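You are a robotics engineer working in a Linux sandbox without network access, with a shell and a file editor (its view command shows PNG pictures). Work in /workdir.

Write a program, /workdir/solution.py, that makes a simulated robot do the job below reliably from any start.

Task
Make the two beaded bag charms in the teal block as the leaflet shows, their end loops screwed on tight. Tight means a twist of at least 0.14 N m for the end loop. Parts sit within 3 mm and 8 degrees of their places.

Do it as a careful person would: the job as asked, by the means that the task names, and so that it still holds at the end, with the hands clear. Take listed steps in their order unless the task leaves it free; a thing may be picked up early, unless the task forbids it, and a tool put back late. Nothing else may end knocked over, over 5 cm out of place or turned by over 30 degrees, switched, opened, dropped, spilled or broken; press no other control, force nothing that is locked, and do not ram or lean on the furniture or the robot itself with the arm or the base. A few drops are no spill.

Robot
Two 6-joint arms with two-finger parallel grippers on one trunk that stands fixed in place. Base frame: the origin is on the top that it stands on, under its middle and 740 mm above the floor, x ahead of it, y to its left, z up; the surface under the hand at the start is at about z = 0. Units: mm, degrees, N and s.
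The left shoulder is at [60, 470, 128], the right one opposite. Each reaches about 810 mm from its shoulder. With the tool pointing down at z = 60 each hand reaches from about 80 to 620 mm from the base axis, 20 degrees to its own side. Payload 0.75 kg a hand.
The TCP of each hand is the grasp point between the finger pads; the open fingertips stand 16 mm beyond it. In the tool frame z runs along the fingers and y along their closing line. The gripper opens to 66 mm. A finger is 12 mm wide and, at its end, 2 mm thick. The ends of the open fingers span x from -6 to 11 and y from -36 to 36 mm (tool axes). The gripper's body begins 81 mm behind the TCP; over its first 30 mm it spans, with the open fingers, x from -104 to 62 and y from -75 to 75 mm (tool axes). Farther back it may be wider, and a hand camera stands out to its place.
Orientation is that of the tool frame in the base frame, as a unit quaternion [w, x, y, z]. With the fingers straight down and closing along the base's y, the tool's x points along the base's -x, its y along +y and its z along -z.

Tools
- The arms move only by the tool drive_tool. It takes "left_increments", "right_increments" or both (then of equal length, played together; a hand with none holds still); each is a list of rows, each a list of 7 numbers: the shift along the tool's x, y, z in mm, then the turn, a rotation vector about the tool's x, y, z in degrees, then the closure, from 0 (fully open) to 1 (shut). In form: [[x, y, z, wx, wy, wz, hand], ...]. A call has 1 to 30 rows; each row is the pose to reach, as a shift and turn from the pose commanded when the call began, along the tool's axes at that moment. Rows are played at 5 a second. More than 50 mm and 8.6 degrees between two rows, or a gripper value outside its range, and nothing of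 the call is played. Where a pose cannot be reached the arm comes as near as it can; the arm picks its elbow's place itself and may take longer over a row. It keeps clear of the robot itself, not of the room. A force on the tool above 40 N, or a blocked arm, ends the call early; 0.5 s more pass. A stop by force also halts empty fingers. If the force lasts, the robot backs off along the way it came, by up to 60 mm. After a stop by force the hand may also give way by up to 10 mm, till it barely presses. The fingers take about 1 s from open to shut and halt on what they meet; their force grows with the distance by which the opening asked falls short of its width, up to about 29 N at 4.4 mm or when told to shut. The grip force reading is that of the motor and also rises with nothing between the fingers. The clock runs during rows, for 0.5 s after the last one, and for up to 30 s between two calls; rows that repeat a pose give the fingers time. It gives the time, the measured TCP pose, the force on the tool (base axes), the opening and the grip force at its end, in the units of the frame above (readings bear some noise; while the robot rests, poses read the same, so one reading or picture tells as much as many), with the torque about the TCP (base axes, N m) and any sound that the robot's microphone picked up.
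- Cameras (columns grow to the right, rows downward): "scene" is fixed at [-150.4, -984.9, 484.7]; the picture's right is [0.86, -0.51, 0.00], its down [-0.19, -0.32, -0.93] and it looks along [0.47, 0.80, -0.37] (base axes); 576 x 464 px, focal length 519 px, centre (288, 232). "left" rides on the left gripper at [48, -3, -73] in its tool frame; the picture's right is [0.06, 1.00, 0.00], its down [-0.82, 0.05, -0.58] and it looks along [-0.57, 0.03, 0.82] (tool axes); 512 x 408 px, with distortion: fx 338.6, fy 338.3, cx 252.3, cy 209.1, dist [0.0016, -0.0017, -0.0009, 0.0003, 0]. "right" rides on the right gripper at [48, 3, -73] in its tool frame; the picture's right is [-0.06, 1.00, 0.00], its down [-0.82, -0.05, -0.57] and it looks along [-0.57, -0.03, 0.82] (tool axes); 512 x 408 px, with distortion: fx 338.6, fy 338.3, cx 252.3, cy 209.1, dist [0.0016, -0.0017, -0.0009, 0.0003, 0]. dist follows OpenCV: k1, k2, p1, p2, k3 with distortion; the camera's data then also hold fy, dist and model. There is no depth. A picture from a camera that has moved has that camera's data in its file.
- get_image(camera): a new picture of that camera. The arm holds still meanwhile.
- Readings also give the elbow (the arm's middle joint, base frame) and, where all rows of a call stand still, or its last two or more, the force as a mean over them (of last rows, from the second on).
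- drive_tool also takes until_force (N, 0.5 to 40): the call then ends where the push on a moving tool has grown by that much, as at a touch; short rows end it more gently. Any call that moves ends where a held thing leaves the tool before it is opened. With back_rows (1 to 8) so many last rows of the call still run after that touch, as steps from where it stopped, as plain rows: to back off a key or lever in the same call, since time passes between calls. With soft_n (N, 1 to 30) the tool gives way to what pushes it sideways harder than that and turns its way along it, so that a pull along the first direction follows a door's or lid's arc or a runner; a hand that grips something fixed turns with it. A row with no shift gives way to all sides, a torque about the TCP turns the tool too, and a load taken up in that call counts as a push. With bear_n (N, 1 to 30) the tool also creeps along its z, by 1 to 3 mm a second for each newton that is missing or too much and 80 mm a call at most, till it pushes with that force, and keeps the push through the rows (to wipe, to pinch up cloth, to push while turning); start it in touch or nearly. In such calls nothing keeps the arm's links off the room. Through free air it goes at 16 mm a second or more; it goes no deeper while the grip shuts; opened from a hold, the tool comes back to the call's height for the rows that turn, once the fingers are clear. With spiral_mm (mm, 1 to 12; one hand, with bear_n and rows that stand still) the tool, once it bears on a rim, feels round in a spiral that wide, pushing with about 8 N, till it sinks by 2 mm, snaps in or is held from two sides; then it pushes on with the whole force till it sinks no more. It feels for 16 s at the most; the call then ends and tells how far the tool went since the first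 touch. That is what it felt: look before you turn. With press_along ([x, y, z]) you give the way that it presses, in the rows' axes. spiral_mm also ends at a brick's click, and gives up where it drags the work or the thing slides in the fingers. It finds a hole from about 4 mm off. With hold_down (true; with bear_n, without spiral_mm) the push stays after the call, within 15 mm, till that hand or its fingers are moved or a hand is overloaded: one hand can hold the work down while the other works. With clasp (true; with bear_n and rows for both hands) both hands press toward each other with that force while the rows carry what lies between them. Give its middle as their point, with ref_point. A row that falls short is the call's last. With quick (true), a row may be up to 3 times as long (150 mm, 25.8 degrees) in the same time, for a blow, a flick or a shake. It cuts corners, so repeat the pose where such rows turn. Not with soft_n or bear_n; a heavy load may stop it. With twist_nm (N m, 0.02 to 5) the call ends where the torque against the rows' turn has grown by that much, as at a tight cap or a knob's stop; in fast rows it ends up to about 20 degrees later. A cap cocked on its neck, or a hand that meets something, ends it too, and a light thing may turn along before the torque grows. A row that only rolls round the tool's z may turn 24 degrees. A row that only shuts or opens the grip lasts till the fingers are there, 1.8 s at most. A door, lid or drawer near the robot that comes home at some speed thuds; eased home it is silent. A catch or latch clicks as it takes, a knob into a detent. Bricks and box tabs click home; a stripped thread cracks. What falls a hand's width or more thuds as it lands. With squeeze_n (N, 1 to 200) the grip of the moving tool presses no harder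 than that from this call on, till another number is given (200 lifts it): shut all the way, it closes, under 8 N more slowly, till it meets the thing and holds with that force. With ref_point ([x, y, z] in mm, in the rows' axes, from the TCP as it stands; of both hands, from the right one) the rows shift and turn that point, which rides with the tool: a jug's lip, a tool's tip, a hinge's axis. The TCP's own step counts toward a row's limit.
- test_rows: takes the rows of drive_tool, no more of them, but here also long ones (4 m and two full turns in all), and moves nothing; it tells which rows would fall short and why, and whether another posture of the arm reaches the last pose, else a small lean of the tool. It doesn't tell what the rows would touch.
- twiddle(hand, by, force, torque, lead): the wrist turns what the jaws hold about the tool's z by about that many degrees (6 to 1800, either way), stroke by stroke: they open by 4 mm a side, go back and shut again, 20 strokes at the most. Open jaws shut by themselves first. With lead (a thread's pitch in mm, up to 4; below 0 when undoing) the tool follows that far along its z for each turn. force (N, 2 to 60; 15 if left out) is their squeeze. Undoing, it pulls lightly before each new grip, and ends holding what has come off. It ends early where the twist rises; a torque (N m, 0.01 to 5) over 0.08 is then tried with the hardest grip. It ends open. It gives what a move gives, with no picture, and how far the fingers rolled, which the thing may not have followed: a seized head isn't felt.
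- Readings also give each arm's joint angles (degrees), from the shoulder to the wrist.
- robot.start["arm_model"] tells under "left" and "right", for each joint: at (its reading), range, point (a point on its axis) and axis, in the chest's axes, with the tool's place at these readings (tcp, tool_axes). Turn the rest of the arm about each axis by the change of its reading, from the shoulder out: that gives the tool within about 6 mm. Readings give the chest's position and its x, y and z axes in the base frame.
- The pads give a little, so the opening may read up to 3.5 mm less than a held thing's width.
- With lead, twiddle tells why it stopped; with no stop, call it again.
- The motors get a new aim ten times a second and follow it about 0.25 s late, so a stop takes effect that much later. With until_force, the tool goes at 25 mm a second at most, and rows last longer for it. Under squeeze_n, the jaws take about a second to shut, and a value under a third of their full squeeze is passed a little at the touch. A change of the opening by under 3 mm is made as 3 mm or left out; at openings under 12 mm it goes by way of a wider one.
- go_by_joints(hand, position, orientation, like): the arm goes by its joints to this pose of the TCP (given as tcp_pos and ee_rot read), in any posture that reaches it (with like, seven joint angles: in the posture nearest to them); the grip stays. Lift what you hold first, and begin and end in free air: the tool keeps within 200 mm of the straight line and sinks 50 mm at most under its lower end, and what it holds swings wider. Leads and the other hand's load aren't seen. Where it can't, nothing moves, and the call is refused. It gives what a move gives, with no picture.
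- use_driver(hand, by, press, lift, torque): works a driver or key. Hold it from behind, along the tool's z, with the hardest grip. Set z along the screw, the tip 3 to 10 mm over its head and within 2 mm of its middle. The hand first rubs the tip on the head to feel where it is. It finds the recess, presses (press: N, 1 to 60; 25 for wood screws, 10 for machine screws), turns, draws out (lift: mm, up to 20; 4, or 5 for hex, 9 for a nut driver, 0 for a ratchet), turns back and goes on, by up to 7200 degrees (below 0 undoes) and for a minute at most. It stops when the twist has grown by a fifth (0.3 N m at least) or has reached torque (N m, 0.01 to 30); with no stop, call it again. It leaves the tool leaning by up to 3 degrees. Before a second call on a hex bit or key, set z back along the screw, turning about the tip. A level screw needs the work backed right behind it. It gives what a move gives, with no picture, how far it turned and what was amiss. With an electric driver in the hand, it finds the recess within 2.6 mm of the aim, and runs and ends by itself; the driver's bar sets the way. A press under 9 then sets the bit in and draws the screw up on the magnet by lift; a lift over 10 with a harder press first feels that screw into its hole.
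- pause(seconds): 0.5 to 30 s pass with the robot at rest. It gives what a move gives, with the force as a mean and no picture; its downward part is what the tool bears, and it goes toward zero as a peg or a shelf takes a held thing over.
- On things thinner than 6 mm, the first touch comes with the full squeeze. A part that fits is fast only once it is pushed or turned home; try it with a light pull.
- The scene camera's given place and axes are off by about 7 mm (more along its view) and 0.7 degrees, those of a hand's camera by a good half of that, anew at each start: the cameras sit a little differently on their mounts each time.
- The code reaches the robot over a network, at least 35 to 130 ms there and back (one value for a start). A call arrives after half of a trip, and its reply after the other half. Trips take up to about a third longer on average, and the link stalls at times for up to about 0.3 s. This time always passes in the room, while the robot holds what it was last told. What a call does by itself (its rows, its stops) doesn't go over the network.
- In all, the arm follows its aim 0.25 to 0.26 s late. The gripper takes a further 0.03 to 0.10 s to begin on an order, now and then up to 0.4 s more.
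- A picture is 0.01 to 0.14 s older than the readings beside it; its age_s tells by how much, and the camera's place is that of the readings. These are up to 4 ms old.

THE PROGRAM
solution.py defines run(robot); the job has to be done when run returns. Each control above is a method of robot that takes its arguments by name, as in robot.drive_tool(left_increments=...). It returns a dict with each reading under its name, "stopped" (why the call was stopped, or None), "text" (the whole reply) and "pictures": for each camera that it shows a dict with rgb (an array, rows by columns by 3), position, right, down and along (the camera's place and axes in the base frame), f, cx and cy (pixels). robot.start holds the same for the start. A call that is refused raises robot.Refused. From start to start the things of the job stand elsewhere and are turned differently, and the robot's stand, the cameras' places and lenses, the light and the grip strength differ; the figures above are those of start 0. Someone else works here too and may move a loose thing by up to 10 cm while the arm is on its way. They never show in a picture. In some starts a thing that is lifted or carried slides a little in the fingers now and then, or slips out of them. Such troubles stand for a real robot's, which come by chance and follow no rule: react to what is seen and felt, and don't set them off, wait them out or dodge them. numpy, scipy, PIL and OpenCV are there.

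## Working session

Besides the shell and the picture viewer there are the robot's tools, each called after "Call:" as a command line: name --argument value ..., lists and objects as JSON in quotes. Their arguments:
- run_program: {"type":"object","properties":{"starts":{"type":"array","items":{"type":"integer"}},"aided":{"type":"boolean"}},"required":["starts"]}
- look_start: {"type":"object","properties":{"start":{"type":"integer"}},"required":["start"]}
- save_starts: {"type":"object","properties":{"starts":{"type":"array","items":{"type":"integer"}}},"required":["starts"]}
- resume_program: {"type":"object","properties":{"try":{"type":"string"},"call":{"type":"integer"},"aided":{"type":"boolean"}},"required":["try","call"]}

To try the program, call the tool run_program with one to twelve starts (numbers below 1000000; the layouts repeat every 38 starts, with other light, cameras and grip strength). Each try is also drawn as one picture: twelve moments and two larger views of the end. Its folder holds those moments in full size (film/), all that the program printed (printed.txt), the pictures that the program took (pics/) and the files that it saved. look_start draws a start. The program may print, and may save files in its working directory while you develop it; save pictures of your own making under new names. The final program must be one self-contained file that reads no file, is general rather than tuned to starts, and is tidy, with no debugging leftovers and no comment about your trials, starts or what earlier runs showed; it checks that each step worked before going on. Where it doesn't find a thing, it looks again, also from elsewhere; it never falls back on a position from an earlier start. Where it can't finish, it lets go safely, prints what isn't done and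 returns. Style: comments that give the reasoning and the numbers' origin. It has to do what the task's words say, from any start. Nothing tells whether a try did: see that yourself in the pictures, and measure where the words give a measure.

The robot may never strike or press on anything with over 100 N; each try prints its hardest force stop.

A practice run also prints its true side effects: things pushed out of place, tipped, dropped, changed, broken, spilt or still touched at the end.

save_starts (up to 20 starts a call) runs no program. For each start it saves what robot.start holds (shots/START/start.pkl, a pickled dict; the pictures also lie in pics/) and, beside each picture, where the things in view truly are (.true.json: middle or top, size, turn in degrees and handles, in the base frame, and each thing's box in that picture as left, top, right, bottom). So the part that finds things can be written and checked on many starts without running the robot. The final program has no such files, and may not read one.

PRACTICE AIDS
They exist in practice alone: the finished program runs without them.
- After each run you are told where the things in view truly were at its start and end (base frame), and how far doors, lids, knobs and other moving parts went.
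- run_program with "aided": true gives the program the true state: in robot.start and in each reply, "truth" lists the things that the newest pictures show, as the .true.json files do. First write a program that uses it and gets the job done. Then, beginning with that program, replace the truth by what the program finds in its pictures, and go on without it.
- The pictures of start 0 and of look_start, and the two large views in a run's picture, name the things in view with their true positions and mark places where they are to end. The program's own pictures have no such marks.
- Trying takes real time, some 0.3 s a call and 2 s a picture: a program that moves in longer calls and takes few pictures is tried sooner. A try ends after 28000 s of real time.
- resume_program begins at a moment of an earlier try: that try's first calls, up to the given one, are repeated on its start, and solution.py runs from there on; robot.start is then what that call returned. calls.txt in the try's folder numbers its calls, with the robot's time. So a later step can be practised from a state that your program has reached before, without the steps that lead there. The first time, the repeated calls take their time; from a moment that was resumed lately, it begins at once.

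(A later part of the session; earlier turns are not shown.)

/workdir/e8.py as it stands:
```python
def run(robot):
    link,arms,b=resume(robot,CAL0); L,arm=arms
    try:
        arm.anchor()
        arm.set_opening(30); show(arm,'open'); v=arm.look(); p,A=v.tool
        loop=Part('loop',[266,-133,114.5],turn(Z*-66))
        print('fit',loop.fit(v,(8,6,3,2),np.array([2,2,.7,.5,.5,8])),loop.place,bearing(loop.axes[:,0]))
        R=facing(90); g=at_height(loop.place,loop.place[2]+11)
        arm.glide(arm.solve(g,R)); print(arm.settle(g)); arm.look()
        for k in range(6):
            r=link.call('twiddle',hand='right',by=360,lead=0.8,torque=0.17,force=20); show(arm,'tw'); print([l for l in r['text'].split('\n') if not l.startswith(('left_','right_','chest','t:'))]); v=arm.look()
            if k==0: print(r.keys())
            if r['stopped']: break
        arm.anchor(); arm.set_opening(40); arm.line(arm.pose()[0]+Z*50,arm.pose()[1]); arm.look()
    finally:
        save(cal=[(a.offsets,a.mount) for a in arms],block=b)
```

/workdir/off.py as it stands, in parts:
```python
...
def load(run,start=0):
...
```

View /workdir/runs/021_start0/film.png

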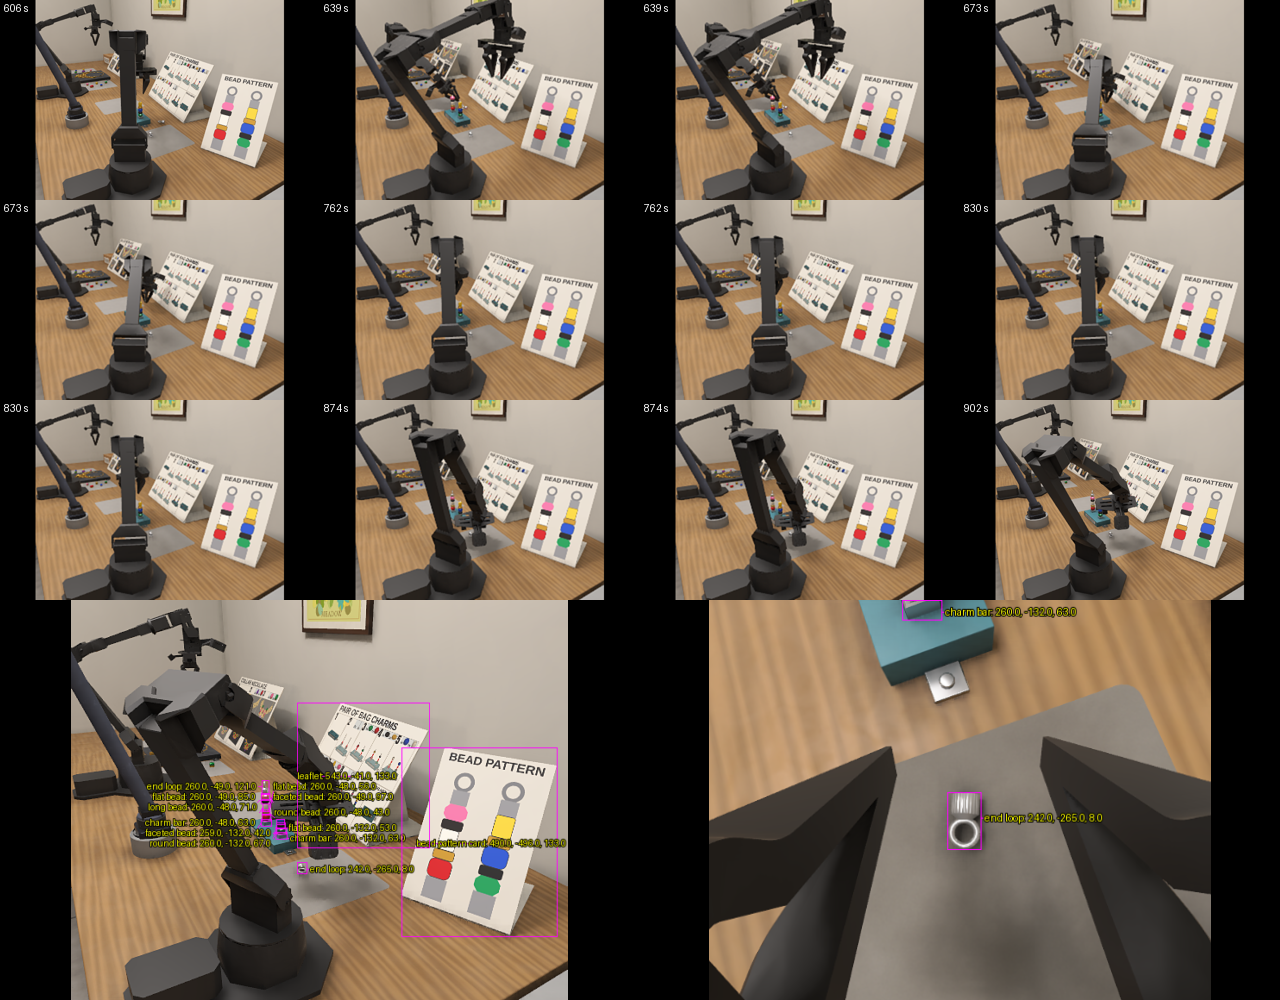

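```bash
cd /workdir && grep -l twiddle runs/*/calls.txt; for r in $(grep -l twiddle runs/01[0-4]*/calls.txt); do d=$(dirname $r); echo == $d; cut -c1-230 $d/printed.txt | head -60; done; grep -n -B2 -A8 twiddle e9.py e8.py | cut -c1-220 | head -60; python3 -c "
import pickle
s=pickle.load(open('shots/0/start.pkl','rb'))
m=s['arm_model']['right']
print(m if not isinstance(m,dict) else {k:([j['range'] for j in v] if k=='joints' else 0) for k,v in m.items()})" | cut -c1-900
```

```text
runs/012_start0/calls.txt
runs/013_start0/calls.txt
runs/021_start0/calls.txt
== runs/012_start0
open t 188.2 p [ 265.44 -137.1   125.28] F [-1.8, -3.5, -1.2] T [0.12, -0.06, -0.01] w 30.2 0.2 lag [0.04 0.75 0.51 0.03 0.07 0.27] None
fit 0.6708860759493671 [ 266.18 -132.54  113.13] -68.8807566692266
   settle [-0.53  0.29] [0.18 0.01] [-0.01  0.09 -0.15  0.35 -0.04 -0.11]
   settle [-0.06 -1.03] [-0.15  0.26] [-0.02 -0.08  0.08 -0.34  0.56 -0.08]
   settle [0.12 1.67] [ 0.23 -0.43] [ 0.    0.02 -0.02  0.26 -0.43  0.09]
0.14501271890225764
tw t 216.4 p [ 268.36 -133.33  123.72] F [1.5, 4.5, 0.8] T [-0.02, 0.01, -0.05] w 24.4 0.1 lag [ -0.37   0.6    0.99  -0.1   -0.32 179.18] None
['fingers rolled: 360.0', 'strokes: 3']
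dict_keys(['stopped', 'text', 't', 'left_tcp_pos', 'left_ee_rot', 'left_contact_force', 'left_mean force', 'left_torque', 'left_width', 'left_gripper_force', 'left_joint angles', 'left_elbow', 'right_tcp_pos', 'right_ee_rot', 'rig
tw t 243.0 p [ 267.96 -133.72  123.42] F [-1.3, -1.9, -0.7] T [0.01, 0.01, 0.0] w 24.4 0.1 lag [ -0.33   0.46   1.25  -0.13  -0.55 178.74] None
['fingers rolled: 360.0', 'strokes: 3']
tw t 269.4 p [ 264.84 -132.68  122.42] F [-2.7, -4.4, -2.5] T [0.12, -0.11, 0.0] w 24.4 0.0 lag [  0.13   0.67   1.15  -0.13  -0.19 178.88] None
['fingers rolled: 360.0', 'strokes: 3']
tw t 296.2 p [ 266.07 -132.71  121.5 ] F [1.4, 1.6, 1.3] T [-0.03, 0.05, 0.01] w 24.4 0.1 lag [  0.04   0.56   1.5   -0.25  -0.87 178.35] None
['fingers rolled: 360.0', 'strokes: 3']
tw t 319.5 p [ 266.6  -131.33  121.5 ] F [0.9, 0.0, -0.4] T [0.1, -0.09, 0.01] w 24.4 0.1 lag [ 0.12  0.86  1.08 -0.35 -0.69 96.97] the twist at the wrist rose to the torque asked for
['fingers rolled: 81.0', 'strokes: 3', 'stopped: the twist at the wrist rose to the torque asked for']
== runs/013_start0
   ring 0.67 [ 265.72 -132.14  110.62] 93.05990194059252
   settle [-1.73 -0.36] [0.39 0.35] [-0.02 -0.04  0.06  0.4   0.53  0.01]
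   settle [0.42 0.85] [ 0.03 -0.27] [ 0.01  0.02 -0.07 -0.02 -0.3   0.12]
   settle [-0.32 -0.32] [0.03 0.13] [-0.01  0.03 -0.04  0.01  0.12 -0.01]
grip t 309.8 p [ 265.41 -132.4   122.69] F [0.0, -1.0, -0.3] T [0.17, -0.07, 0.01] w 15.1 28.6 lag [ 0.05  0.77  0.52 -0.18 -0.16 -0.  ] None
3 q6 2.87 lag -0.14 [0.27, -0.13, 0.07] 15.1 29.6 []
6 q6 5.75 lag -0.25 [0.18, -0.07, 0.0] 14.8 28.8 []
9 q6 9.06 lag 0.06 [0.2, -0.14, 0.02] 14.2 29.0 []
12 q6 12.15 lag 0.14 [-0.04, 0.02, -0.01] 14.2 29.0 []
15 q6 14.39 lag -0.61 [0.28, -0.17, 0.05] 14.2 28.8 []
18 q6 17.46 lag -0.54 [-0.07, 0.12, 0.08] 14.2 29.1 []
21 q6 20.49 lag -0.51 [-0.06, 0.1, 0.12] 14.2 29.0 []
24 q6 23.40 lag -0.61 [-0.08, 0.03, 0.14] 14.2 29.6 []
   ring 0.65 [ 265.72 -131.15  109.86] 112.32190792127103
27 q6 26.22 lag -0.79 [0.01, 0.06, 0.15] 14.2 29.1 []
30 q6 28.79 lag -1.22 [-0.05, 0.04, 0.21] 14.2 29.1 []
33 q6 30.84 lag -2.17 [-0.16, -0.12, 0.28] 14.2 29.2 []
36 q6 34.46 lag -1.55 [0.17, -0.28, 0.28] 14.5 29.0 []
39 q6 37.68 lag -1.33 [-0.03, 0.0, 0.15] 14.8 29.2 []
42 q6 40.59 lag -1.42 [-0.25, -0.02, 0.2] 14.8 28.9 []
45 q6 45.05 lag 0.05 [-0.07, 0.02, -0.02] 14.5 28.9 []
48 q6 47.61 lag -0.40 [-0.23, -0.03, 0.07] 14.5 28.7 []
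   ring 0.42 [ 266.57 -131.04  110.01] 62.06339393289866
51 q6 50.88 lag -0.12 [-0.03, 0.03, 0.03] 14.2 28.7 []
54 q6 53.54 lag -0.46 [-0.06, 0.05, 0.01] 13.9 29.0 []
57 q6 56.70 lag -0.30 [0.0, 0.0, 0.07] 13.6 29.1 []
60 q6 59.42 lag -0.58 [-0.01, 0.02, 0.08] 13.6 29.0 []
63 q6 62.38 lag -0.62 [-0.04, 0.08, 0.11] 13.6 29.3 []
66 q6 64.90 lag -1.10 [-0.02, 0.01, 0.1] 13.6 29.1 []
69 q6 68.58 lag -0.42 [-0.11, 0.13, 0.09] 13.3 29.1 []
72 q6 71.27 lag -0.74 [-0.12, 0.12, 0.12] 13.3 28.7 []
   ring 0.45 [ 266.77 -132.1   109.43] 134.19366899604103
75 q6 74.87 lag -0.14 [-0.14, 0.14, 0.04] 12.8 29.4 []
78 q6 77.47 lag -0.53 [-0.19, 0.17, 0.08] 12.5 28.8 []
81 q6 80.40 lag -0.61 [-0.14, 0.19, 0.06] 12.2 29.2 []
84 q6 83.07 lag -0.93 [0.32, 0.07, 0.16] 11.9 29.0 []
87 q6 85.39 lag -1.62 [-0.17, 0.13, 0.2] 11.9 28.9 []
90 q6 90.01 lag 0.00 [0.1, -0.09, -0.01] 0.0 19.9 ['stopped in row 3 (right hand): the held thing left the tool; the commanded pose is now the measured one']
93 q6 92.93 lag -0.07 [0.15, -0.12, 0.05] 0.0 20.4 []
96 q6 95.84 lag -0.16 [0.0, 0.05, 0.04] 0.0 20.5 []
   ring 0.38 [ 264.87 -132.18  110.28] 17.931955497891046
99 q6 98.91 lag -0.09 [0.1, -0.03, 0.0] 0.0 20.3 []
102 q6 102.06 lag 0.05 [0.06, -0.06, -0.01] 0.0 20.0 []
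105 q6 104.87 lag -0.14 [0.14, -0.1, 0.01] 0.0 20.0 []
108 q6 107.97 lag -0.04 [-0.03, 0.03, 0.0] 0.0 20.2 []
111 q6 110.86 lag -0.15 [0.05, 0.0, 0.01] 0.0 19.8 []
114 q6 113.90 lag -0.10 [0.01, 0.03, -0.02] 0.0 20.6 []
117 q6 116.93 lag -0.08 [0.02, -0.01, 0.02] 0.0 20.6 []
120 q6 119.98 lag -0.03 [0.06, -0.03, 0.02] 0.0 20.3 []
   ring 0.41 [ 264.81 -132.22  110.55] 174.8971110331834
   ring 0.36 [ 266.19 -132.41  110.65] 171.43691160337605
e8.py-9-        arm.glide(arm.solve(g,R)); print(arm.settle(g)); arm.look()
e8.py-10-        for k in range(6):
e8.py:11:            r=link.call('twiddle',hand='right',by=360,lead=0.8,torque=0.17,force=20); show(arm,'tw'); print([l for l in r['text'].split('\n') if not l.startswith(('left_','right_','chest','t:'))]); v=arm.look()
e8.py-12-            if k==0: print(r.keys())
e8.py-13-            if r['stopped']: break
e8.py-14-        arm.anchor(); arm.set_opening(40); arm.line(arm.pose()[0]+Z*50,arm.pose()[1]); arm.look()
e8.py-15-    finally:
e8.py-16-        save(cal=[(a.offsets,a.mount) for a in arms],block=b)
{'at': 0, 'range': 0, 'point': 0, 'axis': 0, 'slides': 0, 'tcp': 0, 'tool_axes': 0}
```

```bash
cd /workdir; ls; wc -l src/*.py dev.py; cat build.sh
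```

```text
__pycache__
a1.py
a10.py
a11.py
a12.py
a13.py
a2.py
a3.py
a4.py
a5.py
a6.py
a7.py
a8.py
a9.py
ana.py
b1.py
b10.py
b2.py
b3.py
b4.py
b5.py
b6.py
b7.py
b8.py
b9.py
build.sh
common.py
dev.py
e1.py
e10.py
e11.py
e2.py
e3.py
e4.py
e5.py
e6.py
e7.py
e8.py
e9.py
k.py
lib0.py
mont.py
off.py
pics
runs
shots
solution.py
src
start0
t1.py
t2.py
t3.py
t4.py
t5.py
t6.py
t7.py
tmp
  114 src/a_base.py
  205 src/b_view.py
  238 src/c_arm.py
  242 src/d_parts.py
   49 src/e_room.py
  148 src/f_find.py
  202 src/g_cell.py
  452 src/h_job.py
   54 dev.py
 1704 total
#!/bin/bash
# ./build.sh dev [RUN CALL] | ./build.sh final
if [ "$1" = final ]; then cat src/*.py | grep -v '# DEV$' > solution.py
else cat src/*.py dev.py > solution.py; [ -n "$2" ] && sed -i "s/^RESUME=None/RESUME=('$2',$3)/" solution.py; fi
python3 -m py_compile solution.py
```

```bash
cd /workdir; cat src/a_base.py src/b_view.py src/c_arm.py
```

```text
import itertools

import cv2
import numpy as np
from scipy import ndimage
from scipy.optimize import least_squares

# ---------------------------------------------------------------- geometry

X, Y, Z = np.eye(3)


def turn(vector):
    """Rotation matrix of a rotation vector in degrees."""
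    return cv2.Rodrigues(np.radians(np.asarray(vector, float)))[0]


def turn_of(R):
    """Rotation vector in degrees of a rotation matrix (exact for tiny turns too)."""
    skew = np.array([R[2, 1] - R[1, 2], R[0, 2] - R[2, 0], R[1, 0] - R[0, 1]]) / 2
    sin, cos = np.linalg.norm(skew), (np.trace(R) - 1) / 2
    if cos < -0.9:
        return np.degrees(cv2.Rodrigues(R)[0].ravel())
    return np.degrees(skew * (np.arctan2(sin, cos) / sin if sin > 1e-9 else 1))


def unit(v):
    return v / np.maximum(np.linalg.norm(v, axis=-1, keepdims=True), 1e-9)


def norm(v):
    return float(np.linalg.norm(v))


def swing(a, b):
    """The least rotation that takes the unit vector a to b."""
    return turn(unit(np.cross(a, b)) * np.degrees(np.arccos(np.clip(a @ b, -1, 1))))


def wrap(angle, period=360):
    return (angle + period / 2) % period - period / 2


def bearing(v):
    return float(np.degrees(np.arctan2(v[1], v[0])))


def heading(angle):
    return turn(Z * angle)[:, 0]


def at_height(p, z):
    return np.array([p[0], p[1], z], float)


def facing(yaw, lean=0.0):
    """Tool axes with the fingers down and the hand camera looking toward `yaw`.

    A positive lean swings the fingertips toward `yaw`, which lowers the camera.
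    """
    return turn(Z * yaw) @ turn(-Y * lean) @ np.diag([-1.0, 1.0, -1.0])


# -------------------------------------------------------------- kinematics

# Link lengths and joint ranges are those of robot.start["arm_model"], turned
# back to zero angles. The left arm reads its three roll joints mirrored.
SHOULDER = {"left": np.array([60.0, 470, 128]), "right": np.array([60.0, -470, 128])}
MIRROR = {"left": np.array([-1, 1, 1, -1, 1, -1]), "right": np.ones(6)}
AXES = np.array([Z, Y, Y, Z, Y, Z])
LINKS = np.array([[0, 0, 0], [0, 0, 0], [59.55, 0, 300], [0, 0, 0], [0, 0, 300], [0, 0, 0]])
HAND_LENGTH = 199.8
# Kept inside the true ranges, and clear of the stretched elbow and the straight
# wrist, where small steps of the tool need large steps of the joints.
LOWEST = np.array([-170, -95, 24, -150, 14, -168])
HIGHEST = np.array([170, 66, 168, 150, 122, 168])


def forward(side, q):
    """TCP place, tool axes, and the joints' places and axes for the angles q."""
    p, R, places, axes = SHOULDER[side], np.eye(3), [], []
    for link, axis, angle in zip(LINKS, AXES, q):
        p = p + R @ link
        places.append(p)
        axes.append(R @ axis)
        R = R @ turn(axis * angle)
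    return p + R[:, 2] * HAND_LENGTH, R, np.array(places), np.array(axes)


def jacobian(side, q):
    """Shift (mm) and turn (degrees) of the TCP for a degree of each joint."""
    p, _, places, axes = forward(side, q)
    return np.vstack([np.radians(np.cross(axes, p - places)).T, axes.T])


def inverse(side, p, R):
    """Joint angles with the elbow up; a pose too far away gives the stretched arm."""
    wrist = p - R[:, 2] * HAND_LENGTH - SHOULDER[side]
    upper, fore, far = norm(LINKS[2]), norm(LINKS[4]), norm(wrist)
    slope = np.arctan2(norm(wrist[:2]), wrist[2])

    def corner(a, b):
        return np.arccos(np.clip((a * a + far * far - b * b) / (2 * a * far), -1, 1))

    shoulder = np.degrees(slope - corner(upper, fore) - np.arctan2(LINKS[2][0], LINKS[2][2]))
    forearm = np.degrees(slope + corner(fore, upper))
    W = (turn(Z * bearing(wrist)) @ turn(Y * forearm)).T @ R
    return np.array([bearing(wrist), shoulder, forearm - shoulder, bearing(W[:2, 2]),
                     np.degrees(np.arccos(np.clip(W[2, 2], -1, 1))), bearing([-W[2, 0], W[2, 1]])])


def slack(q):
    """Degrees that the joints have left to their nearest limit; below 0 out of reach."""
    return float(min(np.min(q - LOWEST), np.min(HIGHEST - q)))


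# ---------------------------------------------------------------- pictures

def sample(image, points):
    points = np.asarray(points, np.float32)
    flat = points.reshape(-1, points.shape[-2], 2)
    values = cv2.remap(image, flat[..., 0], flat[..., 1], cv2.INTER_LINEAR, borderMode=cv2.BORDER_REPLICATE)
    return values.reshape(points.shape[:-1] + image.shape[2:])


class View:
    """An undistorted picture, with the place and axes of the camera that took it."""

    def __init__(self, picture, q=None):
        self.focal = np.array([picture["f"], picture.get("fy", picture["f"])])
        self.centre = np.array([picture["cx"], picture["cy"]])
        K = np.diag([*self.focal, 1.0])
        K[:2, 2] = self.centre
        self.size = np.array(picture["rgb"].shape[1::-1])
        maps = cv2.initUndistortRectifyMap(K, np.array(picture.get("dist", np.zeros(5))), None, K,
                                           tuple(self.size), cv2.CV_32FC2)[0]
        self.rgb = cv2.GaussianBlur(sample(picture["rgb"].astype(np.float32), maps), (0, 0), 0.6)
        self.place = np.array(picture["position"], float)
        u, _, vt = np.linalg.svd(np.column_stack([picture[k] for k in ("right", "down", "along")]))
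        self.axes = u @ vt
        self.q, self.sighting = q, None

    def project(self, points, pose=None):
        place, axes = pose or (self.place, self.axes)
        local = (np.asarray(points, float) - place) @ axes
        return self.centre + self.focal * local[..., :2] / np.maximum(local[..., 2:], 1.0)

    def ray(self, pixels):
        flat = (np.asarray(pixels, float) - self.centre) / self.focal
        return np.concatenate([flat, np.ones_like(flat[..., :1])], -1) @ self.axes.T

    def on_level(self, pixels, z):
        """Where the pixels' rays meet the level plane at height z."""
        ray = self.ray(pixels)
        return self.place + ray * (z - self.place[2]) / np.minimum(ray[..., 2:], -0.02)

    def scale(self, point):
        """Pixels per millimetre at a point."""
        return self.focal[0] / max((point - self.place) @ self.axes[:, 2], 1.0)

    def mask_fingers(self):
        free = np.pad(np.ones(self.size[::-1] - 2, np.uint8), 1)
        for side in (1, -1):
            corners = self.project((FINGER + Y * self.width / 2) * [1, side, 1], self.arm.mount)
            cv2.fillConvexPoly(free, cv2.convexHull(corners.astype(np.int32)), 0)
        self.room = cv2.distanceTransform(free, cv2.DIST_L2, 3)

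    def shows(self, pixels, margin=3):
        """Which pixels lie this far inside the picture and off the fingers."""
        columns, rows = np.moveaxis(np.clip(np.round(pixels), 0, self.size - 1).astype(int), -1, 0)
        return self.room[rows, columns] >= margin

    def moved(self, x):
        """The camera's pose after a shift x[:3] and a turn x[3:] in its own axes."""
        return self.place + self.axes @ x[:3], self.axes @ turn(x[3:6])

    def profiles(self, pixels, normals, offsets):
        """Colours along each normal, averaged a little along the edge."""
        along = normals[:, ::-1] * [1, -1]
        return np.mean([sample(self.rgb, (pixels + k * along)[:, None] + offsets[:, None] * normals[:, None])
                        for k in (-1.2, 0, 1.2)], axis=0)


def peak(score, offsets):
    """Place (between the samples) and height of each row's greatest score."""
    rows, i = np.arange(len(score)), np.clip(score.argmax(1), 1, score.shape[1] - 2)
    before, top, after = score[rows, i - 1], score[rows, i], score[rows, i + 1]
    shift = np.clip(0.5 * (before - after) / np.minimum(before - 2 * top + after, -1e-6), -1, 1)
    inner = (top >= before) & (top >= after)
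    return offsets[i] + shift * (offsets[1] - offsets[0]), np.where(inner, top, 0)


def robust_fit(residuals, x, prior, noise, rounds=4):
    """Gauss-Newton fit that discounts outliers; prior(x) is in units of its own spread.

    Gives the parameters and the information that the residuals alone hold on them.
    """
    steps = np.eye(len(x)) * 1e-3
    for _ in range(rounds):
        r, s = residuals(x) / noise, prior(x)
        J = np.column_stack([residuals(x + d) / noise - r for d in steps]) * 1e3
        S = np.column_stack([prior(x + d) - s for d in steps]) * 1e3
        weighted = J.T / (1 + (r / 2) ** 2)
        x = x - np.linalg.solve(weighted @ J + S.T @ S, weighted @ r + S.T @ s)
    return x, weighted @ J


# --------------------------------------------------------------- the block

# Measured from many hand-camera views, with the beads' known places as the scale.
BLOCK_HALF = np.array([35.0, 75.0])
BLOCK_TOP = 24.0
SOCKET_HALF = 10.5
SOCKET_Y = {"left": 42.0, "right": -42.0}


def rectangle(centre, half, spacing):
    """Points round a level rectangle at the block's top, and their outward normals."""
    points, normals = [], []
    for axis, sign in itertools.product((0, 1), (1, -1)):
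        length = half[1 - axis] - 2
        for t in np.linspace(-length, length, int(2 * length / spacing) + 1):
            normal = np.eye(3)[axis] * sign
            points.append(at_height(centre, BLOCK_TOP) + normal * half[axis] + np.eye(3)[1 - axis] * t)
            normals.append(normal)
    return np.array(points), np.array(normals)


def tealness(rgb):
    return np.clip(((rgb[..., 1] + rgb[..., 2]) / 2 - rgb[..., 0]) / (rgb[..., 1] + 8) / 0.15, 0, 1)


def rough_block(view):
    """Middle and yaw of the teal patch that has the block's size, or None."""
    r, g, b = np.moveaxis(view.rgb, -1, 0)
    teal = (tealness(view.rgb) > 0.6) & (np.abs(g - b) < 0.3 * g) & (g > 35)
    labels, count = ndimage.label(ndimage.binary_opening(teal, iterations=2))
    for i in np.argsort(-np.bincount(labels.ravel())[1:])[:3] + 1:
        patch = labels == i
        patch &= g > 0.6 * np.median(g[patch])          # the top without the darker sides
        pixels = np.argwhere(patch)[:, ::-1]
        middle, size, angle = cv2.minAreaRect(view.on_level(pixels, BLOCK_TOP)[:, :2].astype(np.float32))
        if view.shows(pixels, 6).all() and np.all(np.abs(np.sort(size) / (2 * BLOCK_HALF) - 1) < 0.22):
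            return np.array([*middle, wrap(angle + (90 if size[0] > size[1] else 0), 180)])
    return None


def block_points(block, local):
    return np.asarray(local, float) @ turn(Z * block[2]).T + at_height(block, 0)


def fit_block(view, block, empty, reaches, slack):
    """Move the view's camera until the block's top edges match the picture.

    `empty` names the sockets without a bar, `reaches` are the search widths in
    pixels, and `slack` tells how far the camera may be off (mm, degrees). Gives
    the information on the camera's pose, or None if too few edges agree.
    """
    outlines = [rectangle((0, 0), BLOCK_HALF, 3.0)]
    for name in empty:
        points, normals = rectangle((0, SOCKET_Y[name]), (SOCKET_HALF, SOCKET_HALF), 2.0)
        outlines.append((points, -normals))
    points = block_points(block, np.vstack([o[0] for o in outlines]))
    outward = np.vstack([o[1] for o in outlines]) @ turn(Z * block[2]).T

    def prior(x):
        return x / np.repeat(slack, 3)

    x = np.zeros(6)
    for reach in reaches:
        pose = view.moved(x)
        pixels = view.project(points, pose)
        normals = unit(view.project(points + np.cross(outward, Z), pose) - pixels)[:, ::-1] * [1, -1]
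        normals *= np.sign(np.sum((view.project(points + outward, pose) - pixels) * normals, 1))[:, None]
        offsets = np.arange(-reach - 2.5, reach + 2.6, 0.5)
        colours = view.profiles(pixels, normals, offsets)
        # Leaving the teal top, green and blue drop: onto the wood, a side, or into a socket.
        drop = (colours[:, 3:-7] - colours[:, 7:-3]) @ [-0.3, 0.4, 1.0]
        shift, strength = peak(drop * tealness(colours[:, :-10]), offsets[5:-5])
        good = (strength > 6) & view.shows(pixels)
        if good.sum() < 25:
            return None
        edges = (pixels + shift[:, None] * normals)[good]

        def residuals(x):
            return np.sum((view.project(points[good], view.moved(x)) - edges) * normals[good], 1)

        x, information = robust_fit(residuals, x, prior, max(0.3, reach / 8))
    agree = np.sum(np.abs(residuals(x)) < 0.8)
    fit_block.share = agree / view.shows(pixels).sum(), agree / good.sum()
    if agree < 40 or agree < 0.75 * view.shows(pixels).sum():
        return None
    view.place, view.axes = view.moved(x)
    return information


# ----------------------------------------------------------- the fingertips

# The end of a finger's pad runs from x = -1.6 to 8.9 mm at z = 16 mm (tool axes):
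# both fingers' corners triangulated, and averaged over many camera mountings.
TIP_Z, TIP_NEAR, TIP_FAR = 16.0, 8.9, -1.6
PAD_X = (TIP_NEAR + TIP_FAR) / 2
# Corners of a finger and its carriage, with y counted from the pad.
FINGER = np.array([[TIP_FAR, 0, TIP_Z], [TIP_NEAR, 0, TIP_Z], [TIP_NEAR, 2, TIP_Z], [24, 24, -45],
                   [-12, 1, -60], [20, 60, -48], [-12, 60, -60]])


def see_fingertips(views):
    """Innermost column and top row of each open finger, from views with changing backgrounds."""
    grey = np.percentile([v.rgb.max(2) for v in views], 75, axis=0).astype(np.float32)
    fine, found = 4, []
    for columns, inward in ((slice(80, 200), 1), (slice(320, 440), -1)):
        window = cv2.resize(grey[90:215, columns], None, fx=fine, fy=fine)
        dark = window < np.mean(np.percentile(window, [4, 60]))
        labels = ndimage.label(ndimage.binary_opening(dark))[0]
        rows, cols = np.nonzero(labels == np.bincount(labels[labels > 0]).argmax())
        inner = cols.max() + 1 if inward > 0 else cols.min()
        found += [columns.start + inner / fine - 0.5, 90 + rows.min() / fine - 0.5]
    return np.array(found)


# ---------------------------------------------------------------- the arms

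OPENING = 66.0
# Fitted to 600 approaches in free air, in degrees: how far each joint sags for a mm of
# lever, its friction, and the friction that each degree of sag adds. 0.6 mm is left over.
GIVE = np.array([0, 0.002, 0.00148, 0.0077, 0.005, 0])
FRICTION = np.array([0.134, 0.171, 0.304, 0.134, 0.185, 0.141])
LOAD_FRICTION = np.array([0, 0.544, 0.235, 0.13, 0.13, 0])


def from_quaternion(quaternion):
    w, vector = quaternion[0], np.array(quaternion[1:], float)
    return turn(unit(vector) * 2 * np.degrees(np.arctan2(norm(vector), w)))


def to_quaternion(R):
    vector = turn_of(R)
    half = np.radians(norm(vector)) / 2
    return [float(v) for v in (np.cos(half), *(unit(vector) * np.sin(half)))]


class Trouble(Exception):
    """A step went wrong in a way that another try may mend."""


class Link:
    """The robot, with its newest readings."""

    def __init__(self, robot):
        self.robot, self.readings = robot, robot.start

    def call(self, name, **arguments):
        reply = getattr(self.robot, name)(**arguments)
        if "left_tcp_pos" in reply:
            self.readings = reply
        return reply


class Arm:
    """One arm in true coordinates: its readings plus the calibrated joint offsets."""

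    def __init__(self, link, side):
        self.link, self.side = link, side
        self.closure = 0.0
        self.held = None                            # the part in the fingers, in tool axes
        self.aim = self.read_pose()                 # the commanded pose, in the readings' terms
        self.lens = View(link.robot.start["pictures"][side])
        p, R = self.aim
        self.given_mount = R.T @ (self.lens.place - p), R.T @ self.lens.axes
        self.correct(np.zeros(12))
        self.open_width, self.fingertips = self.read("width"), None
        self.lens.arm, self.lens.width = self, self.open_width
        self.lens.mask_fingers()

    def correct(self, errors):
        self.errors, self.offsets = errors, errors[:6]
        self.mount = self.given_mount[0] + errors[6:9], self.given_mount[1] @ turn(errors[9:])

    def read(self, name):
        return self.link.readings[f"{self.side}_{name}"]

    def read_pose(self):
        return np.array(self.read("tcp_pos"), float), from_quaternion(self.read("ee_rot"))

    def joints(self):
        """The read joint angles; the read pose gives them more finely than their own readings."""
        q = np.delete(self.read("joint angles"), 2) * MIRROR[self.side]
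        p, R = self.read_pose()
        for _ in range(2):
            now, axes = forward(self.side, q)[:2]
            weights = np.repeat([1, 2.0], 3)
            J = jacobian(self.side, q) * weights[:, None]
            q = q + np.linalg.solve(J.T @ J + 0.5 * np.eye(6), J.T @ (np.r_[p - now, turn_of(R @ axes.T)] * weights))
        return q

    def pose(self):
        return forward(self.side, self.joints() + self.offsets)[:2]

    def solve(self, p, R):
        """The joint readings at which the tool truly has this pose."""
        return inverse(self.side, p, R) - self.offsets

    def look(self):
        view = View(self.link.call("get_image", camera=self.side)["pictures"][self.side], self.joints())
        view.arm, view.width = self, self.read("width")
        self.locate(view)
        view.mask_fingers()
        return view

    def locate(self, view):
        view.tool = p, R = forward(self.side, view.q + self.offsets)[:2]
        view.place, view.axes = p + R @ self.mount[0], R @ self.mount[1]

    def play(self, path, hold=1, **options):
        """Command a list of joint vectors, one a row unless a step is longer than a row may be."""
        poses = [self.aim]
        for before, q in zip([self.aimed(), *path], path):
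            p, R = forward(self.side, q)[:2]
            pieces = int(max(norm(p - poses[-1][0]) / 45, norm(turn_of(poses[-1][1].T @ R)) / 7.8)) + 1
            poses += [forward(self.side, step)[:2] for step in np.linspace(before, q, pieces + 1)[1:]]
        poses = poses[1:] + poses[-1:] * hold
        while poses:
            p, R = self.aim
            rows = []
            for place, axes in poses[:30]:
                rotation = turn_of(R.T @ axes)
                if rows and norm(rotation) > 150:       # a rotation vector flips at half a turn
                    break
                rows.append([*map(float, R.T @ (place - p)), *map(float, rotation), self.closure])
            reply = self.link.call("drive_tool", **{f"{self.side}_increments": rows}, **options)
            self.aim, poses = poses[len(rows) - 1], poses[len(rows):]
            if reply["stopped"]:
                self.anchor()
                raise Trouble(reply["stopped"])

    def aimed(self):
        return inverse(self.side, *self.aim)

    def lag(self, q, way):
        """How far weight and friction leave the joints off their command, after they turned `way` (-1 to 1)."""
        _, R, places, axes = forward(self.side, q)
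        hand = 50 * R[:, 2]
        forearm = hand + places[4] - places[2]
        whole = forearm + 1.43 * (places[2] - places[1])
        sag = GIVE * np.sum(axes * np.cross(Z, [whole, whole, forearm, hand, hand, hand]), 1)
        return sag - way * (FRICTION + LOAD_FRICTION * np.abs(sag))

    def follow(self, path, **options):
        """Take the joints along a path, each commanded past its goal by its lag."""
        commands, before, run = [], self.joints(), np.zeros(6)
        for q in path:
            change = q - before
            run = np.where(run * change < 0, 0, run) + change       # the turn since the last reversal
            commands.append(q - self.lag(q, np.clip(12 * run, -1, 1)))
            before = q
        self.play(commands, **options)

    def glide(self, goal, **options):
        """Go to the joint vector `goal`, all joints in proportion."""
        start = self.joints()
        probes = [forward(self.side, q)[:2] for q in np.linspace(start, goal, 13)]
        rows = 12 * max(max(norm(b[0] - a[0]) / 32, norm(turn_of(a[1].T @ b[1])) / 7.2)
                        for a, b in zip(probes, probes[1:]))
        self.follow(np.linspace(start, goal, int(rows) + 2)[1:], **options)

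    def line(self, p, R, step=25.0, **options):
        """Go straight to a true pose, by `step` mm a row."""
        start, axes = self.pose()
        rotation = turn_of(R @ axes.T)
        rows = int(max(norm(p - start) / step, norm(rotation) / 6)) + 1
        self.follow([self.solve(start + t * (p - start), turn(t * rotation) @ axes)
                     for t in np.arange(1, rows + 1) / rows], **options)

    def roll(self, angle, **options):
        """Turn the last joint alone, clockwise as the hand sees it; the other joints keep their push."""
        self.play([self.aimed() + np.eye(6)[5] * angle], **options)

    def set_opening(self, width, **options):
        self.closure = float(np.clip(1 - width / OPENING, 0, 1))
        self.play([self.aimed()], **options)

    def anchor(self):
        """Make the commanded pose known again: rows are relative, a move by joints is absolute."""
        q = self.joints()
        self.aim = p, R = forward(self.side, q - self.lag(q, 0))[:2]
        try:
            self.link.call("go_by_joints", hand=self.side, position=p.tolist(), orientation=to_quaternion(R),
                           like=self.read("joint angles"))
        except self.link.robot.Refused:
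            self.aim = self.read_pose()

    def settle(self, p, within=0.4, tries=4):
        """Take out the sideways error with the two wrist joints, which stick the least."""
        extra = np.zeros(6)
        for _ in range(tries):
            q = self.joints()
            error = (p - self.pose()[0])[:2]
            if norm(error) < within:
                break
            step = np.zeros(6)
            step[3:5] = np.linalg.solve(jacobian(self.side, q + self.offsets)[:2, 3:5], error)
            self.follow([q + step + extra * (extra * step > 0)], hold=0)
            extra[3:5] += 0.5 * (q + step - self.joints())[3:5]      # a joint that stuck gets more next time
        return norm((p - self.pose()[0])[:2])


# ------------------------------------------------------------- calibration

# Spreads of an arm's joint offsets, its camera's shift and its camera's turn, from the task's figures.
ARM_SPREAD = np.array([1.5, 1.5, 1.5, 3, 3, 3, 3.5, 3.5, 3.5, 0.4, 0.4, 0.4])
# A picture is trusted no more than the readings tell the camera's pose: 0.4 mm and 0.12 degrees.
POSE_NOISE = np.repeat([0.4, 0.12], 3)


def sight_block(view, block, reaches, empty=("left", "right")):
    """Note in the view where its camera stood relative to the block, and how surely."""
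    information = fit_block(view, block, empty, reaches, (15, 5))
    if information is not None:
        back = turn(-Z * block[2])
        weight = np.linalg.inv(np.linalg.inv(information + 1e-4 * np.eye(6)) + np.diag(POSE_NOISE ** 2))
        view.sighting = back @ (view.place - at_height(block, 0)), back @ view.axes, np.linalg.cholesky(weight).T
    view.arm.locate(view)


def calibrate(arms, views, block, marks=()):
    """Joint offsets and camera mounts of both arms, and the block's place, all at once.

    The block's sightings give each camera's true poses, the fingertips tie the
    camera to its fingers, and each mark (a height, and a list of views and
    pixels) is a part on the table that all of those rays have to meet.
    """
    def residuals(x):
        own = x[3:].reshape(len(arms), -1)
        found = [(own / ARM_SPREAD).ravel()]
        for arm, errors in zip(arms, own):
            arm.correct(errors)
            corners = [[tip, side * arm.open_width / 2, TIP_Z] for side in (-1, 1) for tip in (TIP_FAR, TIP_NEAR)]
            found.append((arm.lens.project(corners, arm.mount)[range(4), [0, 1, 0, 1]] - arm.fingertips) / 0.4)
        for view in views:
            view.arm.locate(view)
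            if view.sighting:
                place, axes = block_points(x[:3], view.sighting[0]), turn(Z * x[2]) @ view.sighting[1]
                found.append(view.sighting[2] @ np.r_[axes.T @ (view.place - place), turn_of(axes.T @ view.axes)])
        for height, rays in marks:
            points = np.array([view.on_level(pixel, height) for view, pixel in rays])
            meeting = np.average(points, axis=0, weights=[view.scale(points[0]) ** 2 for view, _ in rays])
            found += [(view.project(meeting) - pixel) / 0.9 for view, pixel in rays]
        return np.concatenate(found)

    fit = least_squares(residuals, np.r_[block, np.ravel([arm.errors for arm in arms])],
                        loss="soft_l1", f_scale=2, xtol=1e-4, max_nfev=25)
    residuals(fit.x)
    for view in views + [arm.lens for arm in arms]:
        view.mask_fingers()
    calibrate.fit = fit
    return fit.x[:3]
```

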